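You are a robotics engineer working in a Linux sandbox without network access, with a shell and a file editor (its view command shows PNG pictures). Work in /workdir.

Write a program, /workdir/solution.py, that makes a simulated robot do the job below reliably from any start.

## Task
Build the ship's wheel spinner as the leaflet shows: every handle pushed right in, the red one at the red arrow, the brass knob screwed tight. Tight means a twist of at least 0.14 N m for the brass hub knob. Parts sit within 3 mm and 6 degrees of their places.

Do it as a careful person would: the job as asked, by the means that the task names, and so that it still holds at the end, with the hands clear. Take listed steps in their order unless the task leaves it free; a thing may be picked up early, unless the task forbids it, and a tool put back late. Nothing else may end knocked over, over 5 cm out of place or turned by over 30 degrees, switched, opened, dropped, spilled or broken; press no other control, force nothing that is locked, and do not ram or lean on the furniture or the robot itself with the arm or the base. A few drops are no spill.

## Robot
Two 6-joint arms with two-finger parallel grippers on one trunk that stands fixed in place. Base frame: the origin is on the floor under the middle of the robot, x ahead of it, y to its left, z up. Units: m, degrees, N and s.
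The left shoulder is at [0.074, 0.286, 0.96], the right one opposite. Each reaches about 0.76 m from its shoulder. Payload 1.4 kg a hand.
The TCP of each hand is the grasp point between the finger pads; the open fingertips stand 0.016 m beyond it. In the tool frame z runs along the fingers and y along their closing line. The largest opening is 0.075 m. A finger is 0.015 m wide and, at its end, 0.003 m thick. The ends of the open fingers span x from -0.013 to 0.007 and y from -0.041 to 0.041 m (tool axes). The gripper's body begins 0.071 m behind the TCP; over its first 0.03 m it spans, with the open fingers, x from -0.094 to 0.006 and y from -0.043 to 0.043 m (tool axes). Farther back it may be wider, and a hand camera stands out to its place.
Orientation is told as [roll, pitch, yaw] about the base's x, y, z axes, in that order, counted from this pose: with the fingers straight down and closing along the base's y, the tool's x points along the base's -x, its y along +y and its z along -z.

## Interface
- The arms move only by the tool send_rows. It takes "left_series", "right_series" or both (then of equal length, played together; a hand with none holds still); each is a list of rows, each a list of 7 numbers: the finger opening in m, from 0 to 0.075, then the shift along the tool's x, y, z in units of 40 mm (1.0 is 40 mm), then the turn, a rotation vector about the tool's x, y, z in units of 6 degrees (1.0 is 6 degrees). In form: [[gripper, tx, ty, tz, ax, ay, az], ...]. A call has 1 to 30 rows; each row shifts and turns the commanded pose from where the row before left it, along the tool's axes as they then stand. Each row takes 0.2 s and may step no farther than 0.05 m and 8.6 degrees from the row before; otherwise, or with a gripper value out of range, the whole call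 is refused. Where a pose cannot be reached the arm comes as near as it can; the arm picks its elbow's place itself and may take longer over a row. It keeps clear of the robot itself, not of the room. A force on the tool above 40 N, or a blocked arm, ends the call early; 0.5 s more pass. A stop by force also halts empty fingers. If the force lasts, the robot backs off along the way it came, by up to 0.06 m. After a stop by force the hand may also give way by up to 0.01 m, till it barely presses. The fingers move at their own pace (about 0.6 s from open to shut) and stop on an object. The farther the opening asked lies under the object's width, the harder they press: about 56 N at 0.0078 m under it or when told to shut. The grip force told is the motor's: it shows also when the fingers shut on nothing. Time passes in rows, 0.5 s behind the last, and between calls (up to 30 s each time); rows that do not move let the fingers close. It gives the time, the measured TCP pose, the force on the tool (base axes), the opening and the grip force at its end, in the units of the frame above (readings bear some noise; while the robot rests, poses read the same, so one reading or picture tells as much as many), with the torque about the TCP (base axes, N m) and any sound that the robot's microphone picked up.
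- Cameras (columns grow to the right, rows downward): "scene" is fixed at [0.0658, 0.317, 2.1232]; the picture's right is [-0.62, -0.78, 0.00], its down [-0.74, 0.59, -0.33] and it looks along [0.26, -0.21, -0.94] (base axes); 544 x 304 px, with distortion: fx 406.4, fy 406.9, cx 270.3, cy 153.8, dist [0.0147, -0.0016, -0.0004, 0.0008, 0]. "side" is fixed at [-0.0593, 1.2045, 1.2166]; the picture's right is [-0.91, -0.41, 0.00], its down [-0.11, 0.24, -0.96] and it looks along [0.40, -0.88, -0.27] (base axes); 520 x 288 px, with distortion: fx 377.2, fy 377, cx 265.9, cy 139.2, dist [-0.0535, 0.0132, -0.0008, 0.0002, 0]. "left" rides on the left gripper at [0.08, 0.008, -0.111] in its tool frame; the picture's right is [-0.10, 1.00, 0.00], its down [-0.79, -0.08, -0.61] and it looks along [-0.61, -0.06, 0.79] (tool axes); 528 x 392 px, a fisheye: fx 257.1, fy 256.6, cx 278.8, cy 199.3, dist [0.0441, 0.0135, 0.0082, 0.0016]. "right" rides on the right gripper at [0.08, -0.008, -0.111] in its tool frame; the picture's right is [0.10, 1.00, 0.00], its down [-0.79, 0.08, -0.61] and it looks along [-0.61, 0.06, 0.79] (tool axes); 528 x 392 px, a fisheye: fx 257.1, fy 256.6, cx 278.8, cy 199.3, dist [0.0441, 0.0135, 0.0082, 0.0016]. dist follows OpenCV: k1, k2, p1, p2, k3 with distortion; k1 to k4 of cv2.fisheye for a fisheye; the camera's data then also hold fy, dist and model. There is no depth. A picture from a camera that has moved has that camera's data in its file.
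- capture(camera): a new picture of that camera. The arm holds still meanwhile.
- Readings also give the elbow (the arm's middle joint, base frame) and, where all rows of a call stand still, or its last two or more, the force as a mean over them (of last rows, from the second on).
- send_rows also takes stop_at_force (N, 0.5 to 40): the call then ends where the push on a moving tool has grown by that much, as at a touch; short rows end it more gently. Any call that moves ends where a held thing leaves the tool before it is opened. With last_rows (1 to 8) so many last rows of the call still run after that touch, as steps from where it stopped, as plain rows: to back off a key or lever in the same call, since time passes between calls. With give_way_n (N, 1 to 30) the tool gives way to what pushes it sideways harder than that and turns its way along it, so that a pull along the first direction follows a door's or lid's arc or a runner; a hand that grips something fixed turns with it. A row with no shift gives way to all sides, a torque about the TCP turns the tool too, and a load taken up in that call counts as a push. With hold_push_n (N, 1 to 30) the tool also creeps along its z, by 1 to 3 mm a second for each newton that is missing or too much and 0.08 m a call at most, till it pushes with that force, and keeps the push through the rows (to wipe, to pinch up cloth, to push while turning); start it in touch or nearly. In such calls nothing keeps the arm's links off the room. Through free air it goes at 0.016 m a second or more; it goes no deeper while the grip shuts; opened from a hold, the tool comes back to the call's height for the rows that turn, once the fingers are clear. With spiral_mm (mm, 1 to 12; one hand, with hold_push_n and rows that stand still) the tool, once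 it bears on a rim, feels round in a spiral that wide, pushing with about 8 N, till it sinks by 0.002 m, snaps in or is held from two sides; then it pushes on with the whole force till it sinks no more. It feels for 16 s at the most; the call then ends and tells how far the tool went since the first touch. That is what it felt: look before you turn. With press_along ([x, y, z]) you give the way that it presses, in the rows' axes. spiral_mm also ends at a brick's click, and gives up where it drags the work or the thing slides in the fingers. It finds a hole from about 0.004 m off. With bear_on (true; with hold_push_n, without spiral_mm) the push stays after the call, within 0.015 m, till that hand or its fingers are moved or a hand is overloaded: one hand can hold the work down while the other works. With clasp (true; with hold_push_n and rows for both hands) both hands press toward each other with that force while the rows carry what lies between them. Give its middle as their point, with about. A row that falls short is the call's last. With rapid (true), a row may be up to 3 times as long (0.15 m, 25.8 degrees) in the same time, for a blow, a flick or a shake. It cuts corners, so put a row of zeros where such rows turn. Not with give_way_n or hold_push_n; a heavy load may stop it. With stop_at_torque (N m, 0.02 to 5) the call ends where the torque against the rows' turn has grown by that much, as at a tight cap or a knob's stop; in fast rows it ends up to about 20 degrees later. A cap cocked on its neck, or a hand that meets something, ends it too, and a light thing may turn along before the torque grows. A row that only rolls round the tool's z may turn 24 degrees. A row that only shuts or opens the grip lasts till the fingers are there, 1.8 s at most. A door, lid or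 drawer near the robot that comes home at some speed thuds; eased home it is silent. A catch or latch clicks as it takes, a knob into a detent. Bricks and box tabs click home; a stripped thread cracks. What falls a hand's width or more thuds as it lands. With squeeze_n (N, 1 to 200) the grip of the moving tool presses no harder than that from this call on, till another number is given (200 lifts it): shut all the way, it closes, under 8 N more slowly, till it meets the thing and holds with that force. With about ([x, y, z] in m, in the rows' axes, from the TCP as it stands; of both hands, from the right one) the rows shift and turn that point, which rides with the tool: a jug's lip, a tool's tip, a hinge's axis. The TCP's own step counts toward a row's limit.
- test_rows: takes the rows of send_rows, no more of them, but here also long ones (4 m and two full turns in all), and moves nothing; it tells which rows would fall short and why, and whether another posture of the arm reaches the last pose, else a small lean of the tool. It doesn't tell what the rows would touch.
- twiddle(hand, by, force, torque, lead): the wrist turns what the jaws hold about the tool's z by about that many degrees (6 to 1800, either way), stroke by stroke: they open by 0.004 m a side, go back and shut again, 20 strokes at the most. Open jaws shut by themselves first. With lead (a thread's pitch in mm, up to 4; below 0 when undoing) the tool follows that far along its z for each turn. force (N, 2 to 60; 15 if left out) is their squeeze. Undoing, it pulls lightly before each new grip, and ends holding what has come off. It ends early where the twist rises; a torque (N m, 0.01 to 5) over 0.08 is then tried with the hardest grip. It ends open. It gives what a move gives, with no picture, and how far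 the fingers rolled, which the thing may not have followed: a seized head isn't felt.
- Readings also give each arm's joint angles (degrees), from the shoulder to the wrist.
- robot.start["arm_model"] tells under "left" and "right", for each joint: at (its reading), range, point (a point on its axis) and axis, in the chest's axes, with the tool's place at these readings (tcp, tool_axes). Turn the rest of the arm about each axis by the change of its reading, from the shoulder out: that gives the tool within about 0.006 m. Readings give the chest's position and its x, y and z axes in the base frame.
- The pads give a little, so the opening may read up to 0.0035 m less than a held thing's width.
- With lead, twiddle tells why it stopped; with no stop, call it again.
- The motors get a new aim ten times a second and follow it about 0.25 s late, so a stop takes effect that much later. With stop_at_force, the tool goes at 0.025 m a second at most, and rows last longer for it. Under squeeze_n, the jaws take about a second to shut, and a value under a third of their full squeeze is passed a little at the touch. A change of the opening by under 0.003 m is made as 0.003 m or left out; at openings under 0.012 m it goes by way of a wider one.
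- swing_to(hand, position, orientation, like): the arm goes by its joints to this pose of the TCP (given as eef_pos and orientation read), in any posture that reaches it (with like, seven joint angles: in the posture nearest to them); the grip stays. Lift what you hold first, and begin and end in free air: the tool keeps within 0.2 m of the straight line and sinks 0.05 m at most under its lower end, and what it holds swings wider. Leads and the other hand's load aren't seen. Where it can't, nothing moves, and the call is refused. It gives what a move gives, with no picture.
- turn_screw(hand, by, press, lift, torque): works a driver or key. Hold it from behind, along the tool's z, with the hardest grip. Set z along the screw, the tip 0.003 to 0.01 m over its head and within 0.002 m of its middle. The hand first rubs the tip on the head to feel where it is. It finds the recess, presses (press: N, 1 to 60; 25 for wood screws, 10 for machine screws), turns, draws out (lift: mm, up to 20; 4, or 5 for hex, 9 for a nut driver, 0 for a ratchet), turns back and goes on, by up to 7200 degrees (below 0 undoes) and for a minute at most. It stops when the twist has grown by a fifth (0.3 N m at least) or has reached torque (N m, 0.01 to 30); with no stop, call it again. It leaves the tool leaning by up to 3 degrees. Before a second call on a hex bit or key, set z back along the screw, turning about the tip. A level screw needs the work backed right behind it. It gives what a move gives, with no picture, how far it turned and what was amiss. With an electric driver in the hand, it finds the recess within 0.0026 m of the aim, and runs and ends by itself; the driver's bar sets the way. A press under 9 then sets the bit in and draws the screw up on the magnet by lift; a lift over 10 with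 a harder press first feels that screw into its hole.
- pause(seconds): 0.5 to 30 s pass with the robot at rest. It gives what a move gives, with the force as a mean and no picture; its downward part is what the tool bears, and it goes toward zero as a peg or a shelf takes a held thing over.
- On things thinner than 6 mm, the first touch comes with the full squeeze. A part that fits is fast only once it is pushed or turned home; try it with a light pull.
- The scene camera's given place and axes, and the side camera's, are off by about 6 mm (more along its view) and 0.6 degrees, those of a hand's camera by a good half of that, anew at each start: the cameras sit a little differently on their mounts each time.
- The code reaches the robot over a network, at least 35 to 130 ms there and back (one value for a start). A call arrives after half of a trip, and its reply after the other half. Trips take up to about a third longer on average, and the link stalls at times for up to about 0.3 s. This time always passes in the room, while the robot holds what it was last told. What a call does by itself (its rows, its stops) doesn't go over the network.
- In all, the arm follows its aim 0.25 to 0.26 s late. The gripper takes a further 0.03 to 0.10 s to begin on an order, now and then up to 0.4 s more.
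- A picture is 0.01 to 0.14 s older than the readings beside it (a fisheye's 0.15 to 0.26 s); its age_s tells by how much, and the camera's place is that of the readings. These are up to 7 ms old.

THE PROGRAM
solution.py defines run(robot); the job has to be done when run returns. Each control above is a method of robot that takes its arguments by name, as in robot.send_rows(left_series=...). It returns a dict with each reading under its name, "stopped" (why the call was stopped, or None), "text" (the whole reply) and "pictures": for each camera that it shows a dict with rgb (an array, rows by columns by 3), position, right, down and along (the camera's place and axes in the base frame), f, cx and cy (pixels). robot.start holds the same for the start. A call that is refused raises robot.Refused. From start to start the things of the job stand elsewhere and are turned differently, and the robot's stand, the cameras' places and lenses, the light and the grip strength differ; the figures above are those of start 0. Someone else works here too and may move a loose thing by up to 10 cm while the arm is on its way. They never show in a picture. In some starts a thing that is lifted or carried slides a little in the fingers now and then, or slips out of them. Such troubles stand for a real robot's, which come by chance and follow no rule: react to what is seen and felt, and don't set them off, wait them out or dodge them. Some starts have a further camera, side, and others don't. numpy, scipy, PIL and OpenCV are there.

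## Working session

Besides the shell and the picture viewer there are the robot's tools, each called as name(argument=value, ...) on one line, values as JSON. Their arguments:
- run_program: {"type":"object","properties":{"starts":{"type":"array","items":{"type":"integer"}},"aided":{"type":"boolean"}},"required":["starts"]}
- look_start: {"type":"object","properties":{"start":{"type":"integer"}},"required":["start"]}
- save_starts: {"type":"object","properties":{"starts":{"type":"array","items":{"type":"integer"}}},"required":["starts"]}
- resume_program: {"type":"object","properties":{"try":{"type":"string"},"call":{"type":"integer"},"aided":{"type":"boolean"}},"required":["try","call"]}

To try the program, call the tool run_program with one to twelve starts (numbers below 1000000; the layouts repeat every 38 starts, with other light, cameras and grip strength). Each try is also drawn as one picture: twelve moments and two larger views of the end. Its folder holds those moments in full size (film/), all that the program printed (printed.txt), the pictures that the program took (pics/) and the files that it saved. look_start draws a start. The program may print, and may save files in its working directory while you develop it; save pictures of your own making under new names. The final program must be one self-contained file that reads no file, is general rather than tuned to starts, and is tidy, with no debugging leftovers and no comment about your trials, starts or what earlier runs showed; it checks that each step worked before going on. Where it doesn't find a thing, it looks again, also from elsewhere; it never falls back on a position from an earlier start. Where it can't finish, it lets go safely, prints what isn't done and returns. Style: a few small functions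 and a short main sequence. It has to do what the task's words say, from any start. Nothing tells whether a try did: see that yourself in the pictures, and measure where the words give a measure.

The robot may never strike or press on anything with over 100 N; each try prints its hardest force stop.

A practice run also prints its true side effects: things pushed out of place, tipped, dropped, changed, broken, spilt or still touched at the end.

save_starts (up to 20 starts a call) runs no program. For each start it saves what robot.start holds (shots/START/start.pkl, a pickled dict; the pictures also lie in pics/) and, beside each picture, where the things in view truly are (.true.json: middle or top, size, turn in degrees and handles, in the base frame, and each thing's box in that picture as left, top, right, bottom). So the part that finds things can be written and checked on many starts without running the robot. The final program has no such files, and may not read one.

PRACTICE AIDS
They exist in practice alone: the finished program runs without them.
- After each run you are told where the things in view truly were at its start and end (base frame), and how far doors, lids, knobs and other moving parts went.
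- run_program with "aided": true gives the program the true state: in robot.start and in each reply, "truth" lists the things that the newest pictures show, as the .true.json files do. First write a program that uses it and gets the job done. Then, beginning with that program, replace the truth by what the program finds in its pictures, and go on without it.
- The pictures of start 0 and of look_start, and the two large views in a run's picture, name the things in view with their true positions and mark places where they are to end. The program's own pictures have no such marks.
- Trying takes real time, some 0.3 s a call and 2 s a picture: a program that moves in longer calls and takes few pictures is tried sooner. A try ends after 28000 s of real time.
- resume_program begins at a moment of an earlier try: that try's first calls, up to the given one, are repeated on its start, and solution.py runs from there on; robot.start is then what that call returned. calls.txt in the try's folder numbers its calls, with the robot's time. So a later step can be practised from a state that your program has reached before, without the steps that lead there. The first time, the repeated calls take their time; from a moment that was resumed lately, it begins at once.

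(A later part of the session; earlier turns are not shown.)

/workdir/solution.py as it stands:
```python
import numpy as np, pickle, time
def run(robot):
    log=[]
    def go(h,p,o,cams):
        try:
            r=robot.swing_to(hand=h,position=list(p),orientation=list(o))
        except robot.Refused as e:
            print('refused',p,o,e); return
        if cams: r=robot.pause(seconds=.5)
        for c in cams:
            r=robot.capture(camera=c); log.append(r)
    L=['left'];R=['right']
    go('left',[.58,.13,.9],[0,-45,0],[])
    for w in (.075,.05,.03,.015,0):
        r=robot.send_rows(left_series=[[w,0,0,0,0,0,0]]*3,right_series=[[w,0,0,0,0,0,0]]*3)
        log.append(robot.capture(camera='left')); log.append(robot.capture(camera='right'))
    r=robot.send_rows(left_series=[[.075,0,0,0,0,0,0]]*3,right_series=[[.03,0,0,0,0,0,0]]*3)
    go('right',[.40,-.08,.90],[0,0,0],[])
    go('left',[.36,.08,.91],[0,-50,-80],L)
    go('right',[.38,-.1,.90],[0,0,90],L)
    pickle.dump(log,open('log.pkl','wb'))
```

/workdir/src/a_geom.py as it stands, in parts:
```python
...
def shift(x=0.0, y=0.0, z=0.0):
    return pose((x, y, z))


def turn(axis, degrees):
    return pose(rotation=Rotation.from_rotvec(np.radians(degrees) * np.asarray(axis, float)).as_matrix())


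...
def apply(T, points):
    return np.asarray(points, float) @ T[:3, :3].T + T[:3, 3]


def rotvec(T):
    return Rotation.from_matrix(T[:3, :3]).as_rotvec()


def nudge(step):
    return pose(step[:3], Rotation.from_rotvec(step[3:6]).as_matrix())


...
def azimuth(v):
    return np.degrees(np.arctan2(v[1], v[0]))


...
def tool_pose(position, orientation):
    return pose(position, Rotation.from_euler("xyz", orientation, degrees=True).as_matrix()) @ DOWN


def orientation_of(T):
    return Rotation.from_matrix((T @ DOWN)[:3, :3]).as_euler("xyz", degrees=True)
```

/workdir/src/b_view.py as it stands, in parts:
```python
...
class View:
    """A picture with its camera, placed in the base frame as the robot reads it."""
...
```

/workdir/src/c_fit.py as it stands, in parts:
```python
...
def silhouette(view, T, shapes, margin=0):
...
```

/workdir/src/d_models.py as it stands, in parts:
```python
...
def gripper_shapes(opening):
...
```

View /workdir/v/a.png

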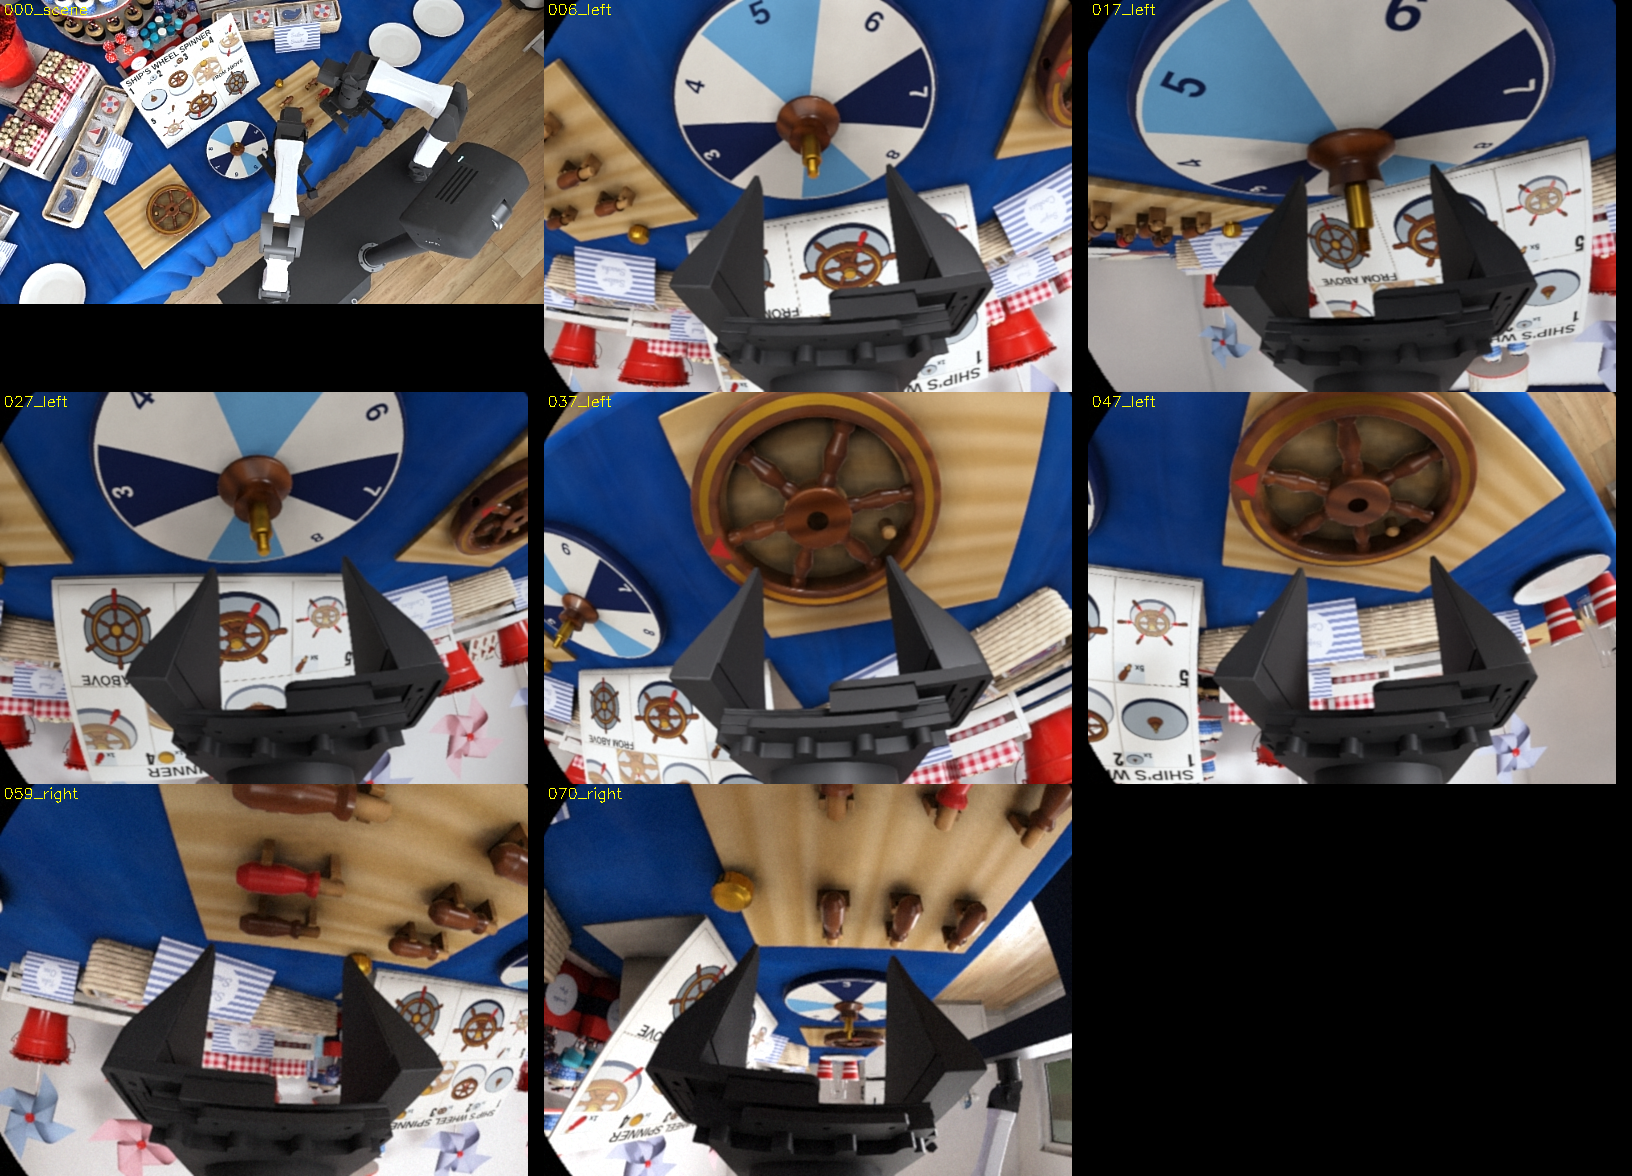

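```bash
cd /workdir && python3 -c "
import pickle,numpy as np
s=pickle.load(open('shots/0/start.pkl','rb'))
print([k for k in s])
import pprint
pprint.pprint(s['arm_model'],width=170)
print(s['pictures'].keys(), s['pictures']['left'].keys())
for i in range(0,38,6):
    s=pickle.load(open(f'shots/{i}/start.pkl','rb')); print(s['chest position'],s['chest axes'],s['left_eef_pos'],s['right_eef_pos'])
"; cat runs/006_start0/calls.txt | head -30
```

```text
['stopped', 'text', 'time_s', 'left_eef_pos', 'left_orientation', 'left_wrist_force', 'left_torque', 'left_gripper_width', 'left_gripper_force', 'left_joint angles', 'left_elbow', 'right_eef_pos', 'right_orientation', 'right_wrist_force', 'right_torque', 'right_gripper_width', 'right_gripper_force', 'right_joint angles', 'right_elbow', 'chest position', 'chest axes', 'pictures', 'arm_model']
{'left': {'at': [44.14, 17.32, 0.0, 81.93, 80.36, 90.31, 43.92],
          'axis': [[0.0, 0.0, -1.0],
                   [0.6965, 0.7176, 0.0],
                   [0.0, 0.0, 0.0],
                   [0.6965, 0.7176, 0.0],
                   [0.6965, 0.7176, 0.0],
                   [0.7176, -0.6964, 0.0068],
                   [-0.0086, 0.0009, 1.0]],
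          'point': [[0.06, 0.3, -0.0409],
                    [0.0743, 0.2861, 0.0],
                    [0.0743, 0.2861, 0.0],
                    [0.1307, 0.2313, 0.252],
                    [0.3112, 0.0562, 0.2719],
                    [0.3399, 0.0283, 0.1981],
                    [0.3119, 0.0558, 0.1626]],
          'range': [[-148.0, 173.0], [-88.0, 118.0], [0.0, 0.0], [2.0, 175.0], [-88.0, 88.0], [2.0, 178.0], [-118.0, 118.0]],
          'slides': [False, False, False, False, False, False, False],
          'tcp': [0.269, 0.0559, 0.0312],
          'tool_axes': [[-1.0, 0.0039, -0.0086], [0.0039, 1.0, -0.0009], [0.0086, -0.0009, -1.0]]},
 'right': {'at': [24.42, 5.18, 0.0, 88.34, 86.2, 89.68, 24.22],
           'axis': [[0.0, 0.0, 1.0],
                    [-0.4134, 0.9105, 0.0],
                    [0.0, 0.0, 0.0],
                    [-0.4134, 0.9105, 0.0],
                    [-0.4134, 0.9105, 0.0],
                    [-0.9105, -0.4134, -0.0049],
                    [0.0022, 0.0071, -1.0]],
           'point': [[0.06, -0.3, -0.0409],
                     [0.0782, -0.2917, 0.0],
                     [0.0782, -0.2917, 0.0],
                     [0.0999, -0.2819, 0.2629],
                     [0.3259, -0.1792, 0.3078],
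                     [0.3622, -0.1628, 0.2339],
                     [0.3263, -0.1789, 0.1985]],
           'range': [[-148.0, 173.0], [-88.0, 118.0], [0.0, 0.0], [2.0, 175.0], [-88.0, 88.0], [2.0, 178.0], [-118.0, 118.0]],
           'slides': [False, False, False, False, False, False, False],
           'tcp': [0.2826, -0.1781, 0.0674],
           'tool_axes': [[-1.0, -0.0035, -0.0022], [-0.0035, 1.0, 0.0071], [0.0022, 0.0071, -1.0]]}}
dict_keys(['scene', 'right', 'left', 'side']) dict_keys(['position', 'right', 'down', 'along', 'f', 'cx', 'cy', 'fy', 'dist', 'model', 'age_s', 'rgb'])
[-0.0001, -0.0001, 0.96] [[1.0, -0.0002, 0.0], [0.0002, 1.0, 0.0], [0.0, 0.0, 1.0]] [0.269, 0.0558, 0.9911] [0.2826, -0.178, 1.0273]
[-0.0001, 0.0001, 0.9601] [[1.0, -0.0002, 0.0], [0.0002, 1.0, 0.0], [0.0, 0.0, 1.0]] [0.263, 0.073, 0.9926] [0.2206, -0.5, 0.9911]
[-0.0, -0.0, 0.96] [[1.0, -0.0002, 0.0], [0.0002, 1.0, 0.0], [0.0, 0.0, 1.0]] [0.268, 0.0564, 1.0219] [0.309, -0.2451, 0.9922]
[0.0, 0.0001, 0.9601] [[1.0, -0.0002, 0.0], [0.0002, 1.0, 0.0], [0.0, 0.0, 1.0]] [0.2993, 0.1475, 1.0262] [0.2605, -0.463, 0.9904]
[0.0001, -0.0001, 0.9602] [[1.0, -0.0002, 0.0], [0.0002, 1.0, 0.0], [0.0, 0.0, 1.0]] [0.3119, 0.1178, 0.9924] [0.2578, -0.4616, 1.0176]
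[0.0, -0.0, 0.96] [[1.0, -0.0002, 0.0], [0.0002, 1.0, 0.0], [0.0, 0.0, 1.0]] [0.3118, 0.1188, 0.9923] [0.243, -0.4823, 0.992]
[-0.0002, -0.0, 0.96] [[1.0, -0.0002, 0.0], [0.0002, 1.0, 0.0], [0.0, 0.0, 1.0]] [0.255, 0.0984, 1.0272] [0.2479, -0.4758, 0.9913]
1 1.2 s swing_to
2 2.4 s send_rows
3 2.5 s capture
4 2.5 s capture
5 3.9 s send_rows
6 4.0 s capture
7 4.1 s capture
8 5.5 s send_rows
9 5.6 s capture
10 5.7 s capture
11 7.1 s send_rows
12 7.2 s capture
13 7.2 s capture
14 8.7 s send_rows
15 8.7 s capture
16 8.8 s capture
17 10.6 s send_rows
18 11.8 s swing_to
19 13.1 s swing_to
20 14.1 s pause
21 14.2 s capture
22 15.5 s swing_to
23 16.6 s pause
24 16.7 s capture
```

```bash
cd /workdir && python3 -c "
import json,numpy as np
for i in range(38):
    t={}
    for c in ('scene','left','right','side'):
        try: d=json.load(open(f'shots/{i}/pics/000_{c}.true.json'))
        except: continue
        for x in d['things']: t.setdefault(x['name'],x)
    f=lambda n:(np.round(t[n]['centre'][:2],3).tolist(),t[n]['yaw']) if n in t else None
    b=np.array(t['numbered spinner base']['centre'][:2])
    print(i,'base',f('numbered spinner base'),'wheel',f('ship wheel'),'board',f('handle board'),'knob',f('brass hub knob'),'dL %.3f dR %.3f'%(np.hypot(*(b-[.06,.3])),np.hypot(*(b-[.06,-.3]))))
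"
```

```text
0 base ([0.515, 0.097], -84.0) wheel ([0.475, 0.397], -86.0) board ([0.512, -0.215], -90.0) knob ([0.625, -0.181], -116.0) dL 0.498 dR 0.604
1 base ([0.43, 0.209], -91.0) wheel ([0.389, 0.553], 153.0) board ([0.462, -0.115], -90.0) knob ([0.576, -0.082], -64.0) dL 0.381 dR 0.629
2 base ([0.474, 0.085], -113.0) wheel ([0.468, 0.477], -25.0) board ([0.512, -0.251], -91.0) knob ([0.6, -0.222], -91.0) dL 0.466 dR 0.565
3 base ([0.371, 0.093], 130.0) wheel ([0.37, 0.449], 156.0) board ([0.412, -0.215], -90.0) knob ([0.515, -0.19], 177.0) dL 0.374 dR 0.501
4 base ([0.44, 0.158], 17.0) wheel ([0.422, 0.471], 130.0) board ([0.462, -0.165], -90.0) knob ([0.575, -0.12], -45.0) dL 0.406 dR 0.595
5 base ([0.463, 0.124], -85.0) wheel ([0.453, 0.481], 60.0) board ([0.465, -0.167], -89.0) knob ([0.572, -0.132], -174.0) dL 0.440 dR 0.585
6 base ([0.546, 0.034], -179.0) wheel ([0.49, 0.29], -3.0) board ([0.502, -0.243], -85.0) knob ([0.587, -0.191], 95.0) dL 0.554 dR 0.590
7 base ([0.491, 0.169], -87.0) wheel ([0.443, 0.462], 170.0) board ([0.517, -0.187], -90.0) knob ([0.605, -0.157], -90.0) dL 0.450 dR 0.637
8 base ([0.415, 0.215], 93.0) wheel ([0.453, 0.556], 61.0) board ([0.438, -0.093], -89.0) knob ([0.525, -0.061], -89.0) dL 0.365 dR 0.625
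9 base ([0.456, 0.154], 9.0) wheel ([0.392, 0.525], -95.0) board ([0.46, -0.142], -86.0) knob ([0.546, -0.106], -86.0) dL 0.422 dR 0.602
10 base ([0.538, 0.197], -92.0) wheel ([0.494, 0.567], 3.0) board ([0.499, -0.114], -92.0) knob ([0.588, -0.087], -92.0) dL 0.489 dR 0.690
11 base ([0.468, 0.177], -92.0) wheel ([0.408, 0.424], 89.0) board ([0.463, -0.111], -91.0) knob ([0.573, -0.065], -58.0) dL 0.426 dR 0.628
12 base ([0.42, 0.055], 109.0) wheel ([0.393, 0.468], -153.0) board ([0.454, -0.263], -88.0) knob ([0.541, -0.23], -88.0) dL 0.435 dR 0.506
13 base ([0.514, 0.115], -80.0) wheel ([0.441, 0.46], -115.0) board ([0.499, -0.211], -85.0) knob ([0.584, -0.175], -85.0) dL 0.490 dR 0.615
14 base ([0.488, 0.138], 153.0) wheel ([0.47, 0.423], 70.0) board ([0.518, -0.185], -90.0) knob ([0.606, -0.155], -90.0) dL 0.458 dR 0.612
15 base ([0.513, 0.004], -81.0) wheel ([0.433, 0.298], 25.0) board ([0.498, -0.308], -90.0) knob ([0.586, -0.279], -90.0) dL 0.541 dR 0.546
16 base ([0.446, 0.123], -173.0) wheel ([0.419, 0.48], -22.0) board ([0.459, -0.168], -89.0) knob ([0.54, -0.119], 76.0) dL 0.425 dR 0.573
17 base ([0.421, 0.109], -101.0) wheel ([0.368, 0.418], 19.0) board ([0.407, -0.224], -91.0) knob ([0.519, -0.187], 149.0) dL 0.408 dR 0.546
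18 base ([0.492, 0.181], -88.0) wheel ([0.39, 0.545], 113.0) board ([0.456, -0.147], -95.0) knob ([0.571, -0.111], -152.0) dL 0.448 dR 0.647
19 base ([0.433, 0.148], -92.0) wheel ([0.423, 0.51], 167.0) board ([0.451, -0.176], -86.0) knob ([0.556, -0.12], -157.0) dL 0.403 dR 0.583
20 base ([0.467, 0.203], 105.0) wheel ([0.418, 0.477], 60.0) board ([0.462, -0.118], -88.0) knob ([0.575, -0.055], -34.0) dL 0.418 dR 0.647
21 base ([0.413, 0.088], -106.0) wheel ([0.377, 0.425], 178.0) board ([0.396, -0.224], -89.0) knob ([0.476, -0.183], 97.0) dL 0.412 dR 0.525
22 base ([0.405, 0.017], 172.0) wheel ([0.392, 0.268], 180.0) board ([0.41, -0.285], -89.0) knob ([0.497, -0.254], -89.0) dL 0.446 dR 0.469
23 base ([0.44, 0.078], -4.0) wheel ([0.452, 0.441], 56.0) board ([0.45, -0.214], -92.0) knob ([0.539, -0.188], -92.0) dL 0.440 dR 0.536
24 base ([0.458, 0.174], 90.0) wheel ([0.413, 0.483], 133.0) board ([0.465, -0.143], -91.0) knob ([0.553, -0.115], -91.0) dL 0.417 dR 0.619
25 base ([0.399, 0.057], 178.0) wheel ([0.366, 0.318], -165.0) board ([0.419, -0.305], -90.0) knob ([0.517, -0.277], 150.0) dL 0.417 dR 0.492
26 base ([0.396, 0.038], -91.0) wheel ([0.36, 0.334], -22.0) board ([0.403, -0.294], -95.0) knob ([0.484, -0.264], -78.0) dL 0.426 dR 0.477
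27 base ([0.521, 0.112], -88.0) wheel ([0.467, 0.367], -113.0) board ([0.509, -0.188], -88.0) knob ([0.619, -0.154], -111.0) dL 0.498 dR 0.618
28 base ([0.467, 0.137], 107.0) wheel ([0.46, 0.463], 60.0) board ([0.456, -0.185], -95.0) knob ([0.546, -0.162], -95.0) dL 0.438 dR 0.597
29 base ([0.428, 0.126], 2.0) wheel ([0.394, 0.465], -127.0) board ([0.446, -0.198], -88.0) knob ([0.533, -0.165], -88.0) dL 0.407 dR 0.563
30 base ([0.467, 0.125], -102.0) wheel ([0.405, 0.495], 45.0) board ([0.462, -0.187], -89.0) knob ([0.549, -0.155], -89.0) dL 0.443 dR 0.588
31 base ([0.447, 0.14], -78.0) wheel ([0.44, 0.444], 60.0) board ([0.443, -0.192], -91.0) knob ([0.532, -0.163], -91.0) dL 0.419 dR 0.586
32 base ([0.478, 0.166], 99.0) wheel ([0.398, 0.533], -39.0) board ([0.462, -0.165], -90.0) knob ([0.579, -0.128], 87.0) dL 0.439 dR 0.626
33 base ([0.507, 0.186], 79.0) wheel ([0.465, 0.521], -90.0) board ([0.508, -0.119], -88.0) knob ([0.595, -0.085], -88.0) dL 0.461 dR 0.660
34 base ([0.519, 0.057], -99.0) wheel ([0.444, 0.421], -63.0) board ([0.504, -0.234], -84.0) knob ([0.588, -0.194], -84.0) dL 0.519 dR 0.581
35 base ([0.518, 0.183], -96.0) wheel ([0.494, 0.539], 60.0) board ([0.507, -0.126], -90.0) knob ([0.595, -0.096], -90.0) dL 0.473 dR 0.666
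36 base ([0.491, 0.129], 86.0) wheel ([0.499, 0.42], 54.0) board None knob ([0.594, -0.142], -90.0) dL 0.464 dR 0.608
37 base ([0.457, 0.101], -90.0) wheel ([0.445, 0.439], 57.0) board ([0.453, -0.207], -96.0) knob ([0.546, -0.196], -60.0) dL 0.444 dR 0.564
```

```bash
cd /workdir && mkdir -p exp && cat > src/f_hand.py <<'EOF'


# ---------------------------------------------------------------- the hands

class Failed(Exception):
    """A step did not work out."""


def held_pose(position, heading, lean):
    """A tool pose whose fingers lean away from the camera, toward `heading`, and close level."""
    return shift(*position) @ turn(Z, heading) @ turn(Y, -lean) @ DOWN


class Hand:
    """One arm with its camera. Its poses are the readings, corrected by what it last saw at rest."""

    def __init__(self, robot, name):
        self.robot, self.name = robot, name
        self.root = np.array(robot.start["chest position"]) + np.array(robot.start["arm_model"][name]["point"][0]) * [1, 1, 0]
        self.tilt, self.offset, self.opening = np.eye(3), np.zeros(3), OPEN
        self.note(robot.start)
        self.told_mount = inv(self.read) @ View(robot.start["pictures"][name]).pose
        self.mounts = []
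        self.find_mount(robot.start["pictures"][name])

    def note(self, reply):
        self.read = tool_pose(reply[f"{self.name}_eef_pos"], reply[f"{self.name}_orientation"])
        self.width = reply[f"{self.name}_gripper_width"]
        self.force = np.array(reply[f"{self.name}_wrist_force"])
        self.torque = np.array(reply[f"{self.name}_torque"])
        self.stopped = reply["stopped"]

    @property
    def pose(self):
        return pose(self.read[:3, 3] + self.offset, self.tilt @ self.read[:3, :3])

    def as_read(self, T):
        return pose(T[:3, 3] - self.offset, self.tilt.T @ T[:3, :3])

    def bearing(self, T):
        return azimuth(T[:3, 3] - self.root)

    def ease(self, T):
        """How many degrees the joints keep from their limits, and the elbow from straight, at a tool pose."""
        T = self.as_read(T)
        wrist = apply(T, (-0.0435, 0, -0.167)) - self.root
        arm = turn(Z, -azimuth(wrist))
        wrist, (x, _, z) = apply(arm, wrist), (arm @ T)[:3, :3].T
        lean = np.arctan2(z[0], -z[2])
        out, up = wrist[0] - 0.02 - 0.074 * np.sin(lean), wrist[2] + 0.074 * np.cos(lean)
        bend = (out ** 2 + up ** 2 - 0.264 ** 2 - 0.252 ** 2) / (2 * 0.264 * 0.252)
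        if bend >= 1:
            return -20 - 100 * (bend - 1)
        bend = np.arccos(bend)
        forearm = np.arctan2(up, out) - np.arctan2(0.264 * np.sin(bend), 0.252 + 0.264 * np.cos(bend))
        pitch = np.degrees(forearm - lean) + 76.2
        roll = np.degrees(np.arccos(np.clip(-x @ (np.cos(lean), 0, np.sin(lean)), -1, 1)))
        return min(np.degrees(bend) - 20, 88 - abs(pitch), 88 - np.degrees(np.arcsin(abs(z[1]))), 118 - roll)

    def play(self, path, **options):
        """Runs through tool poses, one row each."""
        poses = [self.read] + [self.as_read(T) for T in path]
        steps = [inv(a) @ b for a, b in zip(poses, poses[1:])]
        rows = [[float(v) for v in (self.opening, *step[:3, 3] / 0.04, *np.degrees(rotvec(step)) / 6)] for step in steps]
        for first in range(0, len(rows), 30):
            self.note(self.robot.send_rows(**{f"{self.name}_series": rows[first:first + 30]}, **options))
            if self.stopped:
                break

    def line(self, target, step=0.02):
        start = self.pose
        way, spin = target[:3, 3] - start[:3, 3], rotvec(inv(start) @ target)
        count = int(max(np.linalg.norm(way) / step, np.degrees(np.linalg.norm(spin)) / 7)) + 1
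        return [shift(*way * f) @ start @ nudge(np.r_[0, 0, 0, spin * f]) for f in np.arange(1, count + 1) / count]

    def miss(self, target):
        step = inv(self.pose) @ target
        return max(np.linalg.norm(step[:3, 3]), 0.05 * np.linalg.norm(rotvec(step)))

    def move(self, target, within=0.004, step=0.02):
        for _ in range(5):
            self.play(self.line(target, step))
            if self.stopped or self.miss(target) < within:
                break

    def swing(self, target):
        T = self.as_read(target)
        self.note(self.robot.swing_to(hand=self.name, position=T[:3, 3].tolist(), orientation=orientation_of(T).tolist()))

    def grip(self, opening, **options):
        self.opening = opening
        self.play([self.pose] * 3, **options)

    def find_mount(self, picture):
        """Places the camera on the hand by where it sees the open fingers."""
        view = View(picture)
        view.pose = self.told_mount
        for step in ((0, 0, 0), (3, 0, -4), (-3, 0, 4), (0, 3, 0), (0, -3, 0)):
            T, share = fit(view, shift(*np.array(step) / 1000), fingers_model, [0.005] * 3 + [0.3] * 3, (10, 6, 3, 2))
            self.mounts.append((share, inv(T) @ self.told_mount))
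        self.mount = max(self.mounts, key=lambda found: found[0])[1]

    def look(self):
        self.note(self.robot.pause(seconds=0.5))
        picture = self.robot.capture(camera=self.name)["pictures"][self.name]
        if self.width > OPEN - 0.0005 and len(self.mounts) < 20:
            self.find_mount(picture)
        view = View(picture)
        view.pose = self.pose @ self.mount
        view.clear = 1 - silhouette(view, self.pose, gripper_shapes(self.width), 3)
        rows, columns = np.indices(view.clear.shape)
        view.clear[np.hypot(columns - view.middle[0], rows - view.middle[1]) > 300] = 0
        view.clear = cv2.erode(view.clear, np.ones((3, 3)), borderValue=0)
        return view

    def level(self, view, T, height):
        """Corrects the hand and its view by a thing seen at T that truly lies level at `height`."""
        before, tcp = self.pose, self.pose[:3, 3]
        upright = nudge(np.r_[0, 0, 0, np.cross(T[:3, 2], Z)])
        self.tilt = upright[:3, :3] @ self.tilt
        self.offset[2] += height - (tcp + apply(upright, T[:3, 3] - tcp))[2]
        view.pose = self.pose @ inv(before) @ view.pose
        T = self.pose @ inv(before) @ T
        return shift(*T[:3, 3]) @ turn(Z, azimuth(T[:3, 0]))
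EOF
cat > hooks.py <<'EOF'


# ======== dev hooks
import pickle as _pk, time as _time, traceback as _tb
np.set_printoptions(precision=4, suppress=True, linewidth=200)
_LOG = dict(calls=[], fits=[], notes=[])
def desc(T): return f"{(T[:3,3]*1e3).round(1)} tilt {np.degrees(np.cross(Z,T[:3,2]))[:2].round(1)} yaw {azimuth(T[:3,0]):.1f}"
class _Proxy:
    def __init__(s, r): s._r = r; s.n = 0; s.start = r.start; s.Refused = r.Refused; s.last = r.start
    def __getattr__(s, k):
        f = getattr(s._r, k)
        def g(**a):
            s.n += 1
            try: r = f(**a)
            except s.Refused as e:
                print(f'  #{s.n} {k} REFUSED {e}'); _LOG['calls'].append((s.n, k, a, dict(text=str(e)))); raise
            _LOG['calls'].append((s.n, k, a, {x: y for x, y in r.items() if x != 'pictures'}))
            if k != 'capture': s.last = r
            else: s.truth = r.get('truth'); s.pic = s.n
            if r.get('stopped') and VERBOSE: print(f'  #{s.n} {k} stopped: {str(r["stopped"])[:140]}')
            return r
        return g
VERBOSE = True
_fit = fit
def fit(view, guess, model, slack, spans=(8, 4, 2, 2)):
    T, q = _fit(view, guess, model, slack, spans)
    if hasattr(view, 'tag') and getattr(model, '__name__', '') != 'fingers_model':
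        _LOG['fits'].append(dict(tag=view.tag, pose=view.pose.copy(), clear=cv2.imencode('.png', np.uint8(view.clear * 255))[1], guess=guess, T=T, q=q, model=getattr(model, '__name__', '?')))
    return T, q
_look = Hand.look
def _look2(self, *a, **k):
    v = _look(self, *a, **k); v.tag = (self.robot.n, self.name)
    _LOG['notes'].append(dict(tag=v.tag, pose=v.pose.copy(), tool=self.pose, read=self.read, mount=self.mount, width=self.width, truth=self.robot.truth))
    return v
Hand.look = _look2
def say(*a): print(f'#{_P.n}', *a)
_run = run
def run(robot):
    global _P
    _P = _Proxy(robot); t = _time.process_time()
    try: _run(_P)
    except Exception: _tb.print_exc(); print(_tb.format_exc())
    print('calls', _P.n, 'cpu', round(_time.process_time() - t), 'robot time', _P.last.get('time_s'))
    _pk.dump(_LOG, open('log.pkl', 'wb'))
EOF
cat > build.sh <<'EOF'
#!/bin/bash
# build.sh [exp/file.py] : dev build; build.sh final : clean build
cd /workdir
if [ "$1" == "final" ]; then cat src/*.py | grep -v '^ *say(' > solution.py
else cat src/*.py $1 hooks.py > solution.py; fi
python3 -m py_compile solution.py && wc -l solution.py
EOF
chmod +x build.sh
sed -i 's/\[a-e\]_/[a-y]_/' dev.py
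cat > exp/survey.py <<'EOF'

def run(robot):
    L, R = Hand(robot, 'left'), Hand(robot, 'right')
    for h in (L, R): print(h.name, h.ease(h.pose), robot.start[h.name + '_joint angles'])
    for h, p, head, lean in [(R, (.31, -.25, .98), 10, 18), (L, (.33, .17, .98), -15, 18), (L, (.30, .41, .98), 10, 15), (R, (.33, -.15, .98), 25, 18),(R, (.36, -.30, .92), 40, 18)]:
        T = held_pose(p, head, lean)
        h.move(T)
        v = h.look()
        say(h.name, round(h.ease(T), 1), robot.last[h.name + '_joint angles'], round(h.miss(T), 4))
    for h in (L, R):
        print([(round(max(m[0] for m in h.mounts[k:k+5]), 2), (max(h.mounts[k:k+5], key=lambda m: m[0])[1][:3, 3] * 1e3).round(1).tolist()) for k in range(0, len(h.mounts), 5)])
EOF
./build.sh exp/survey.py
```

```text
615 solution.py
```

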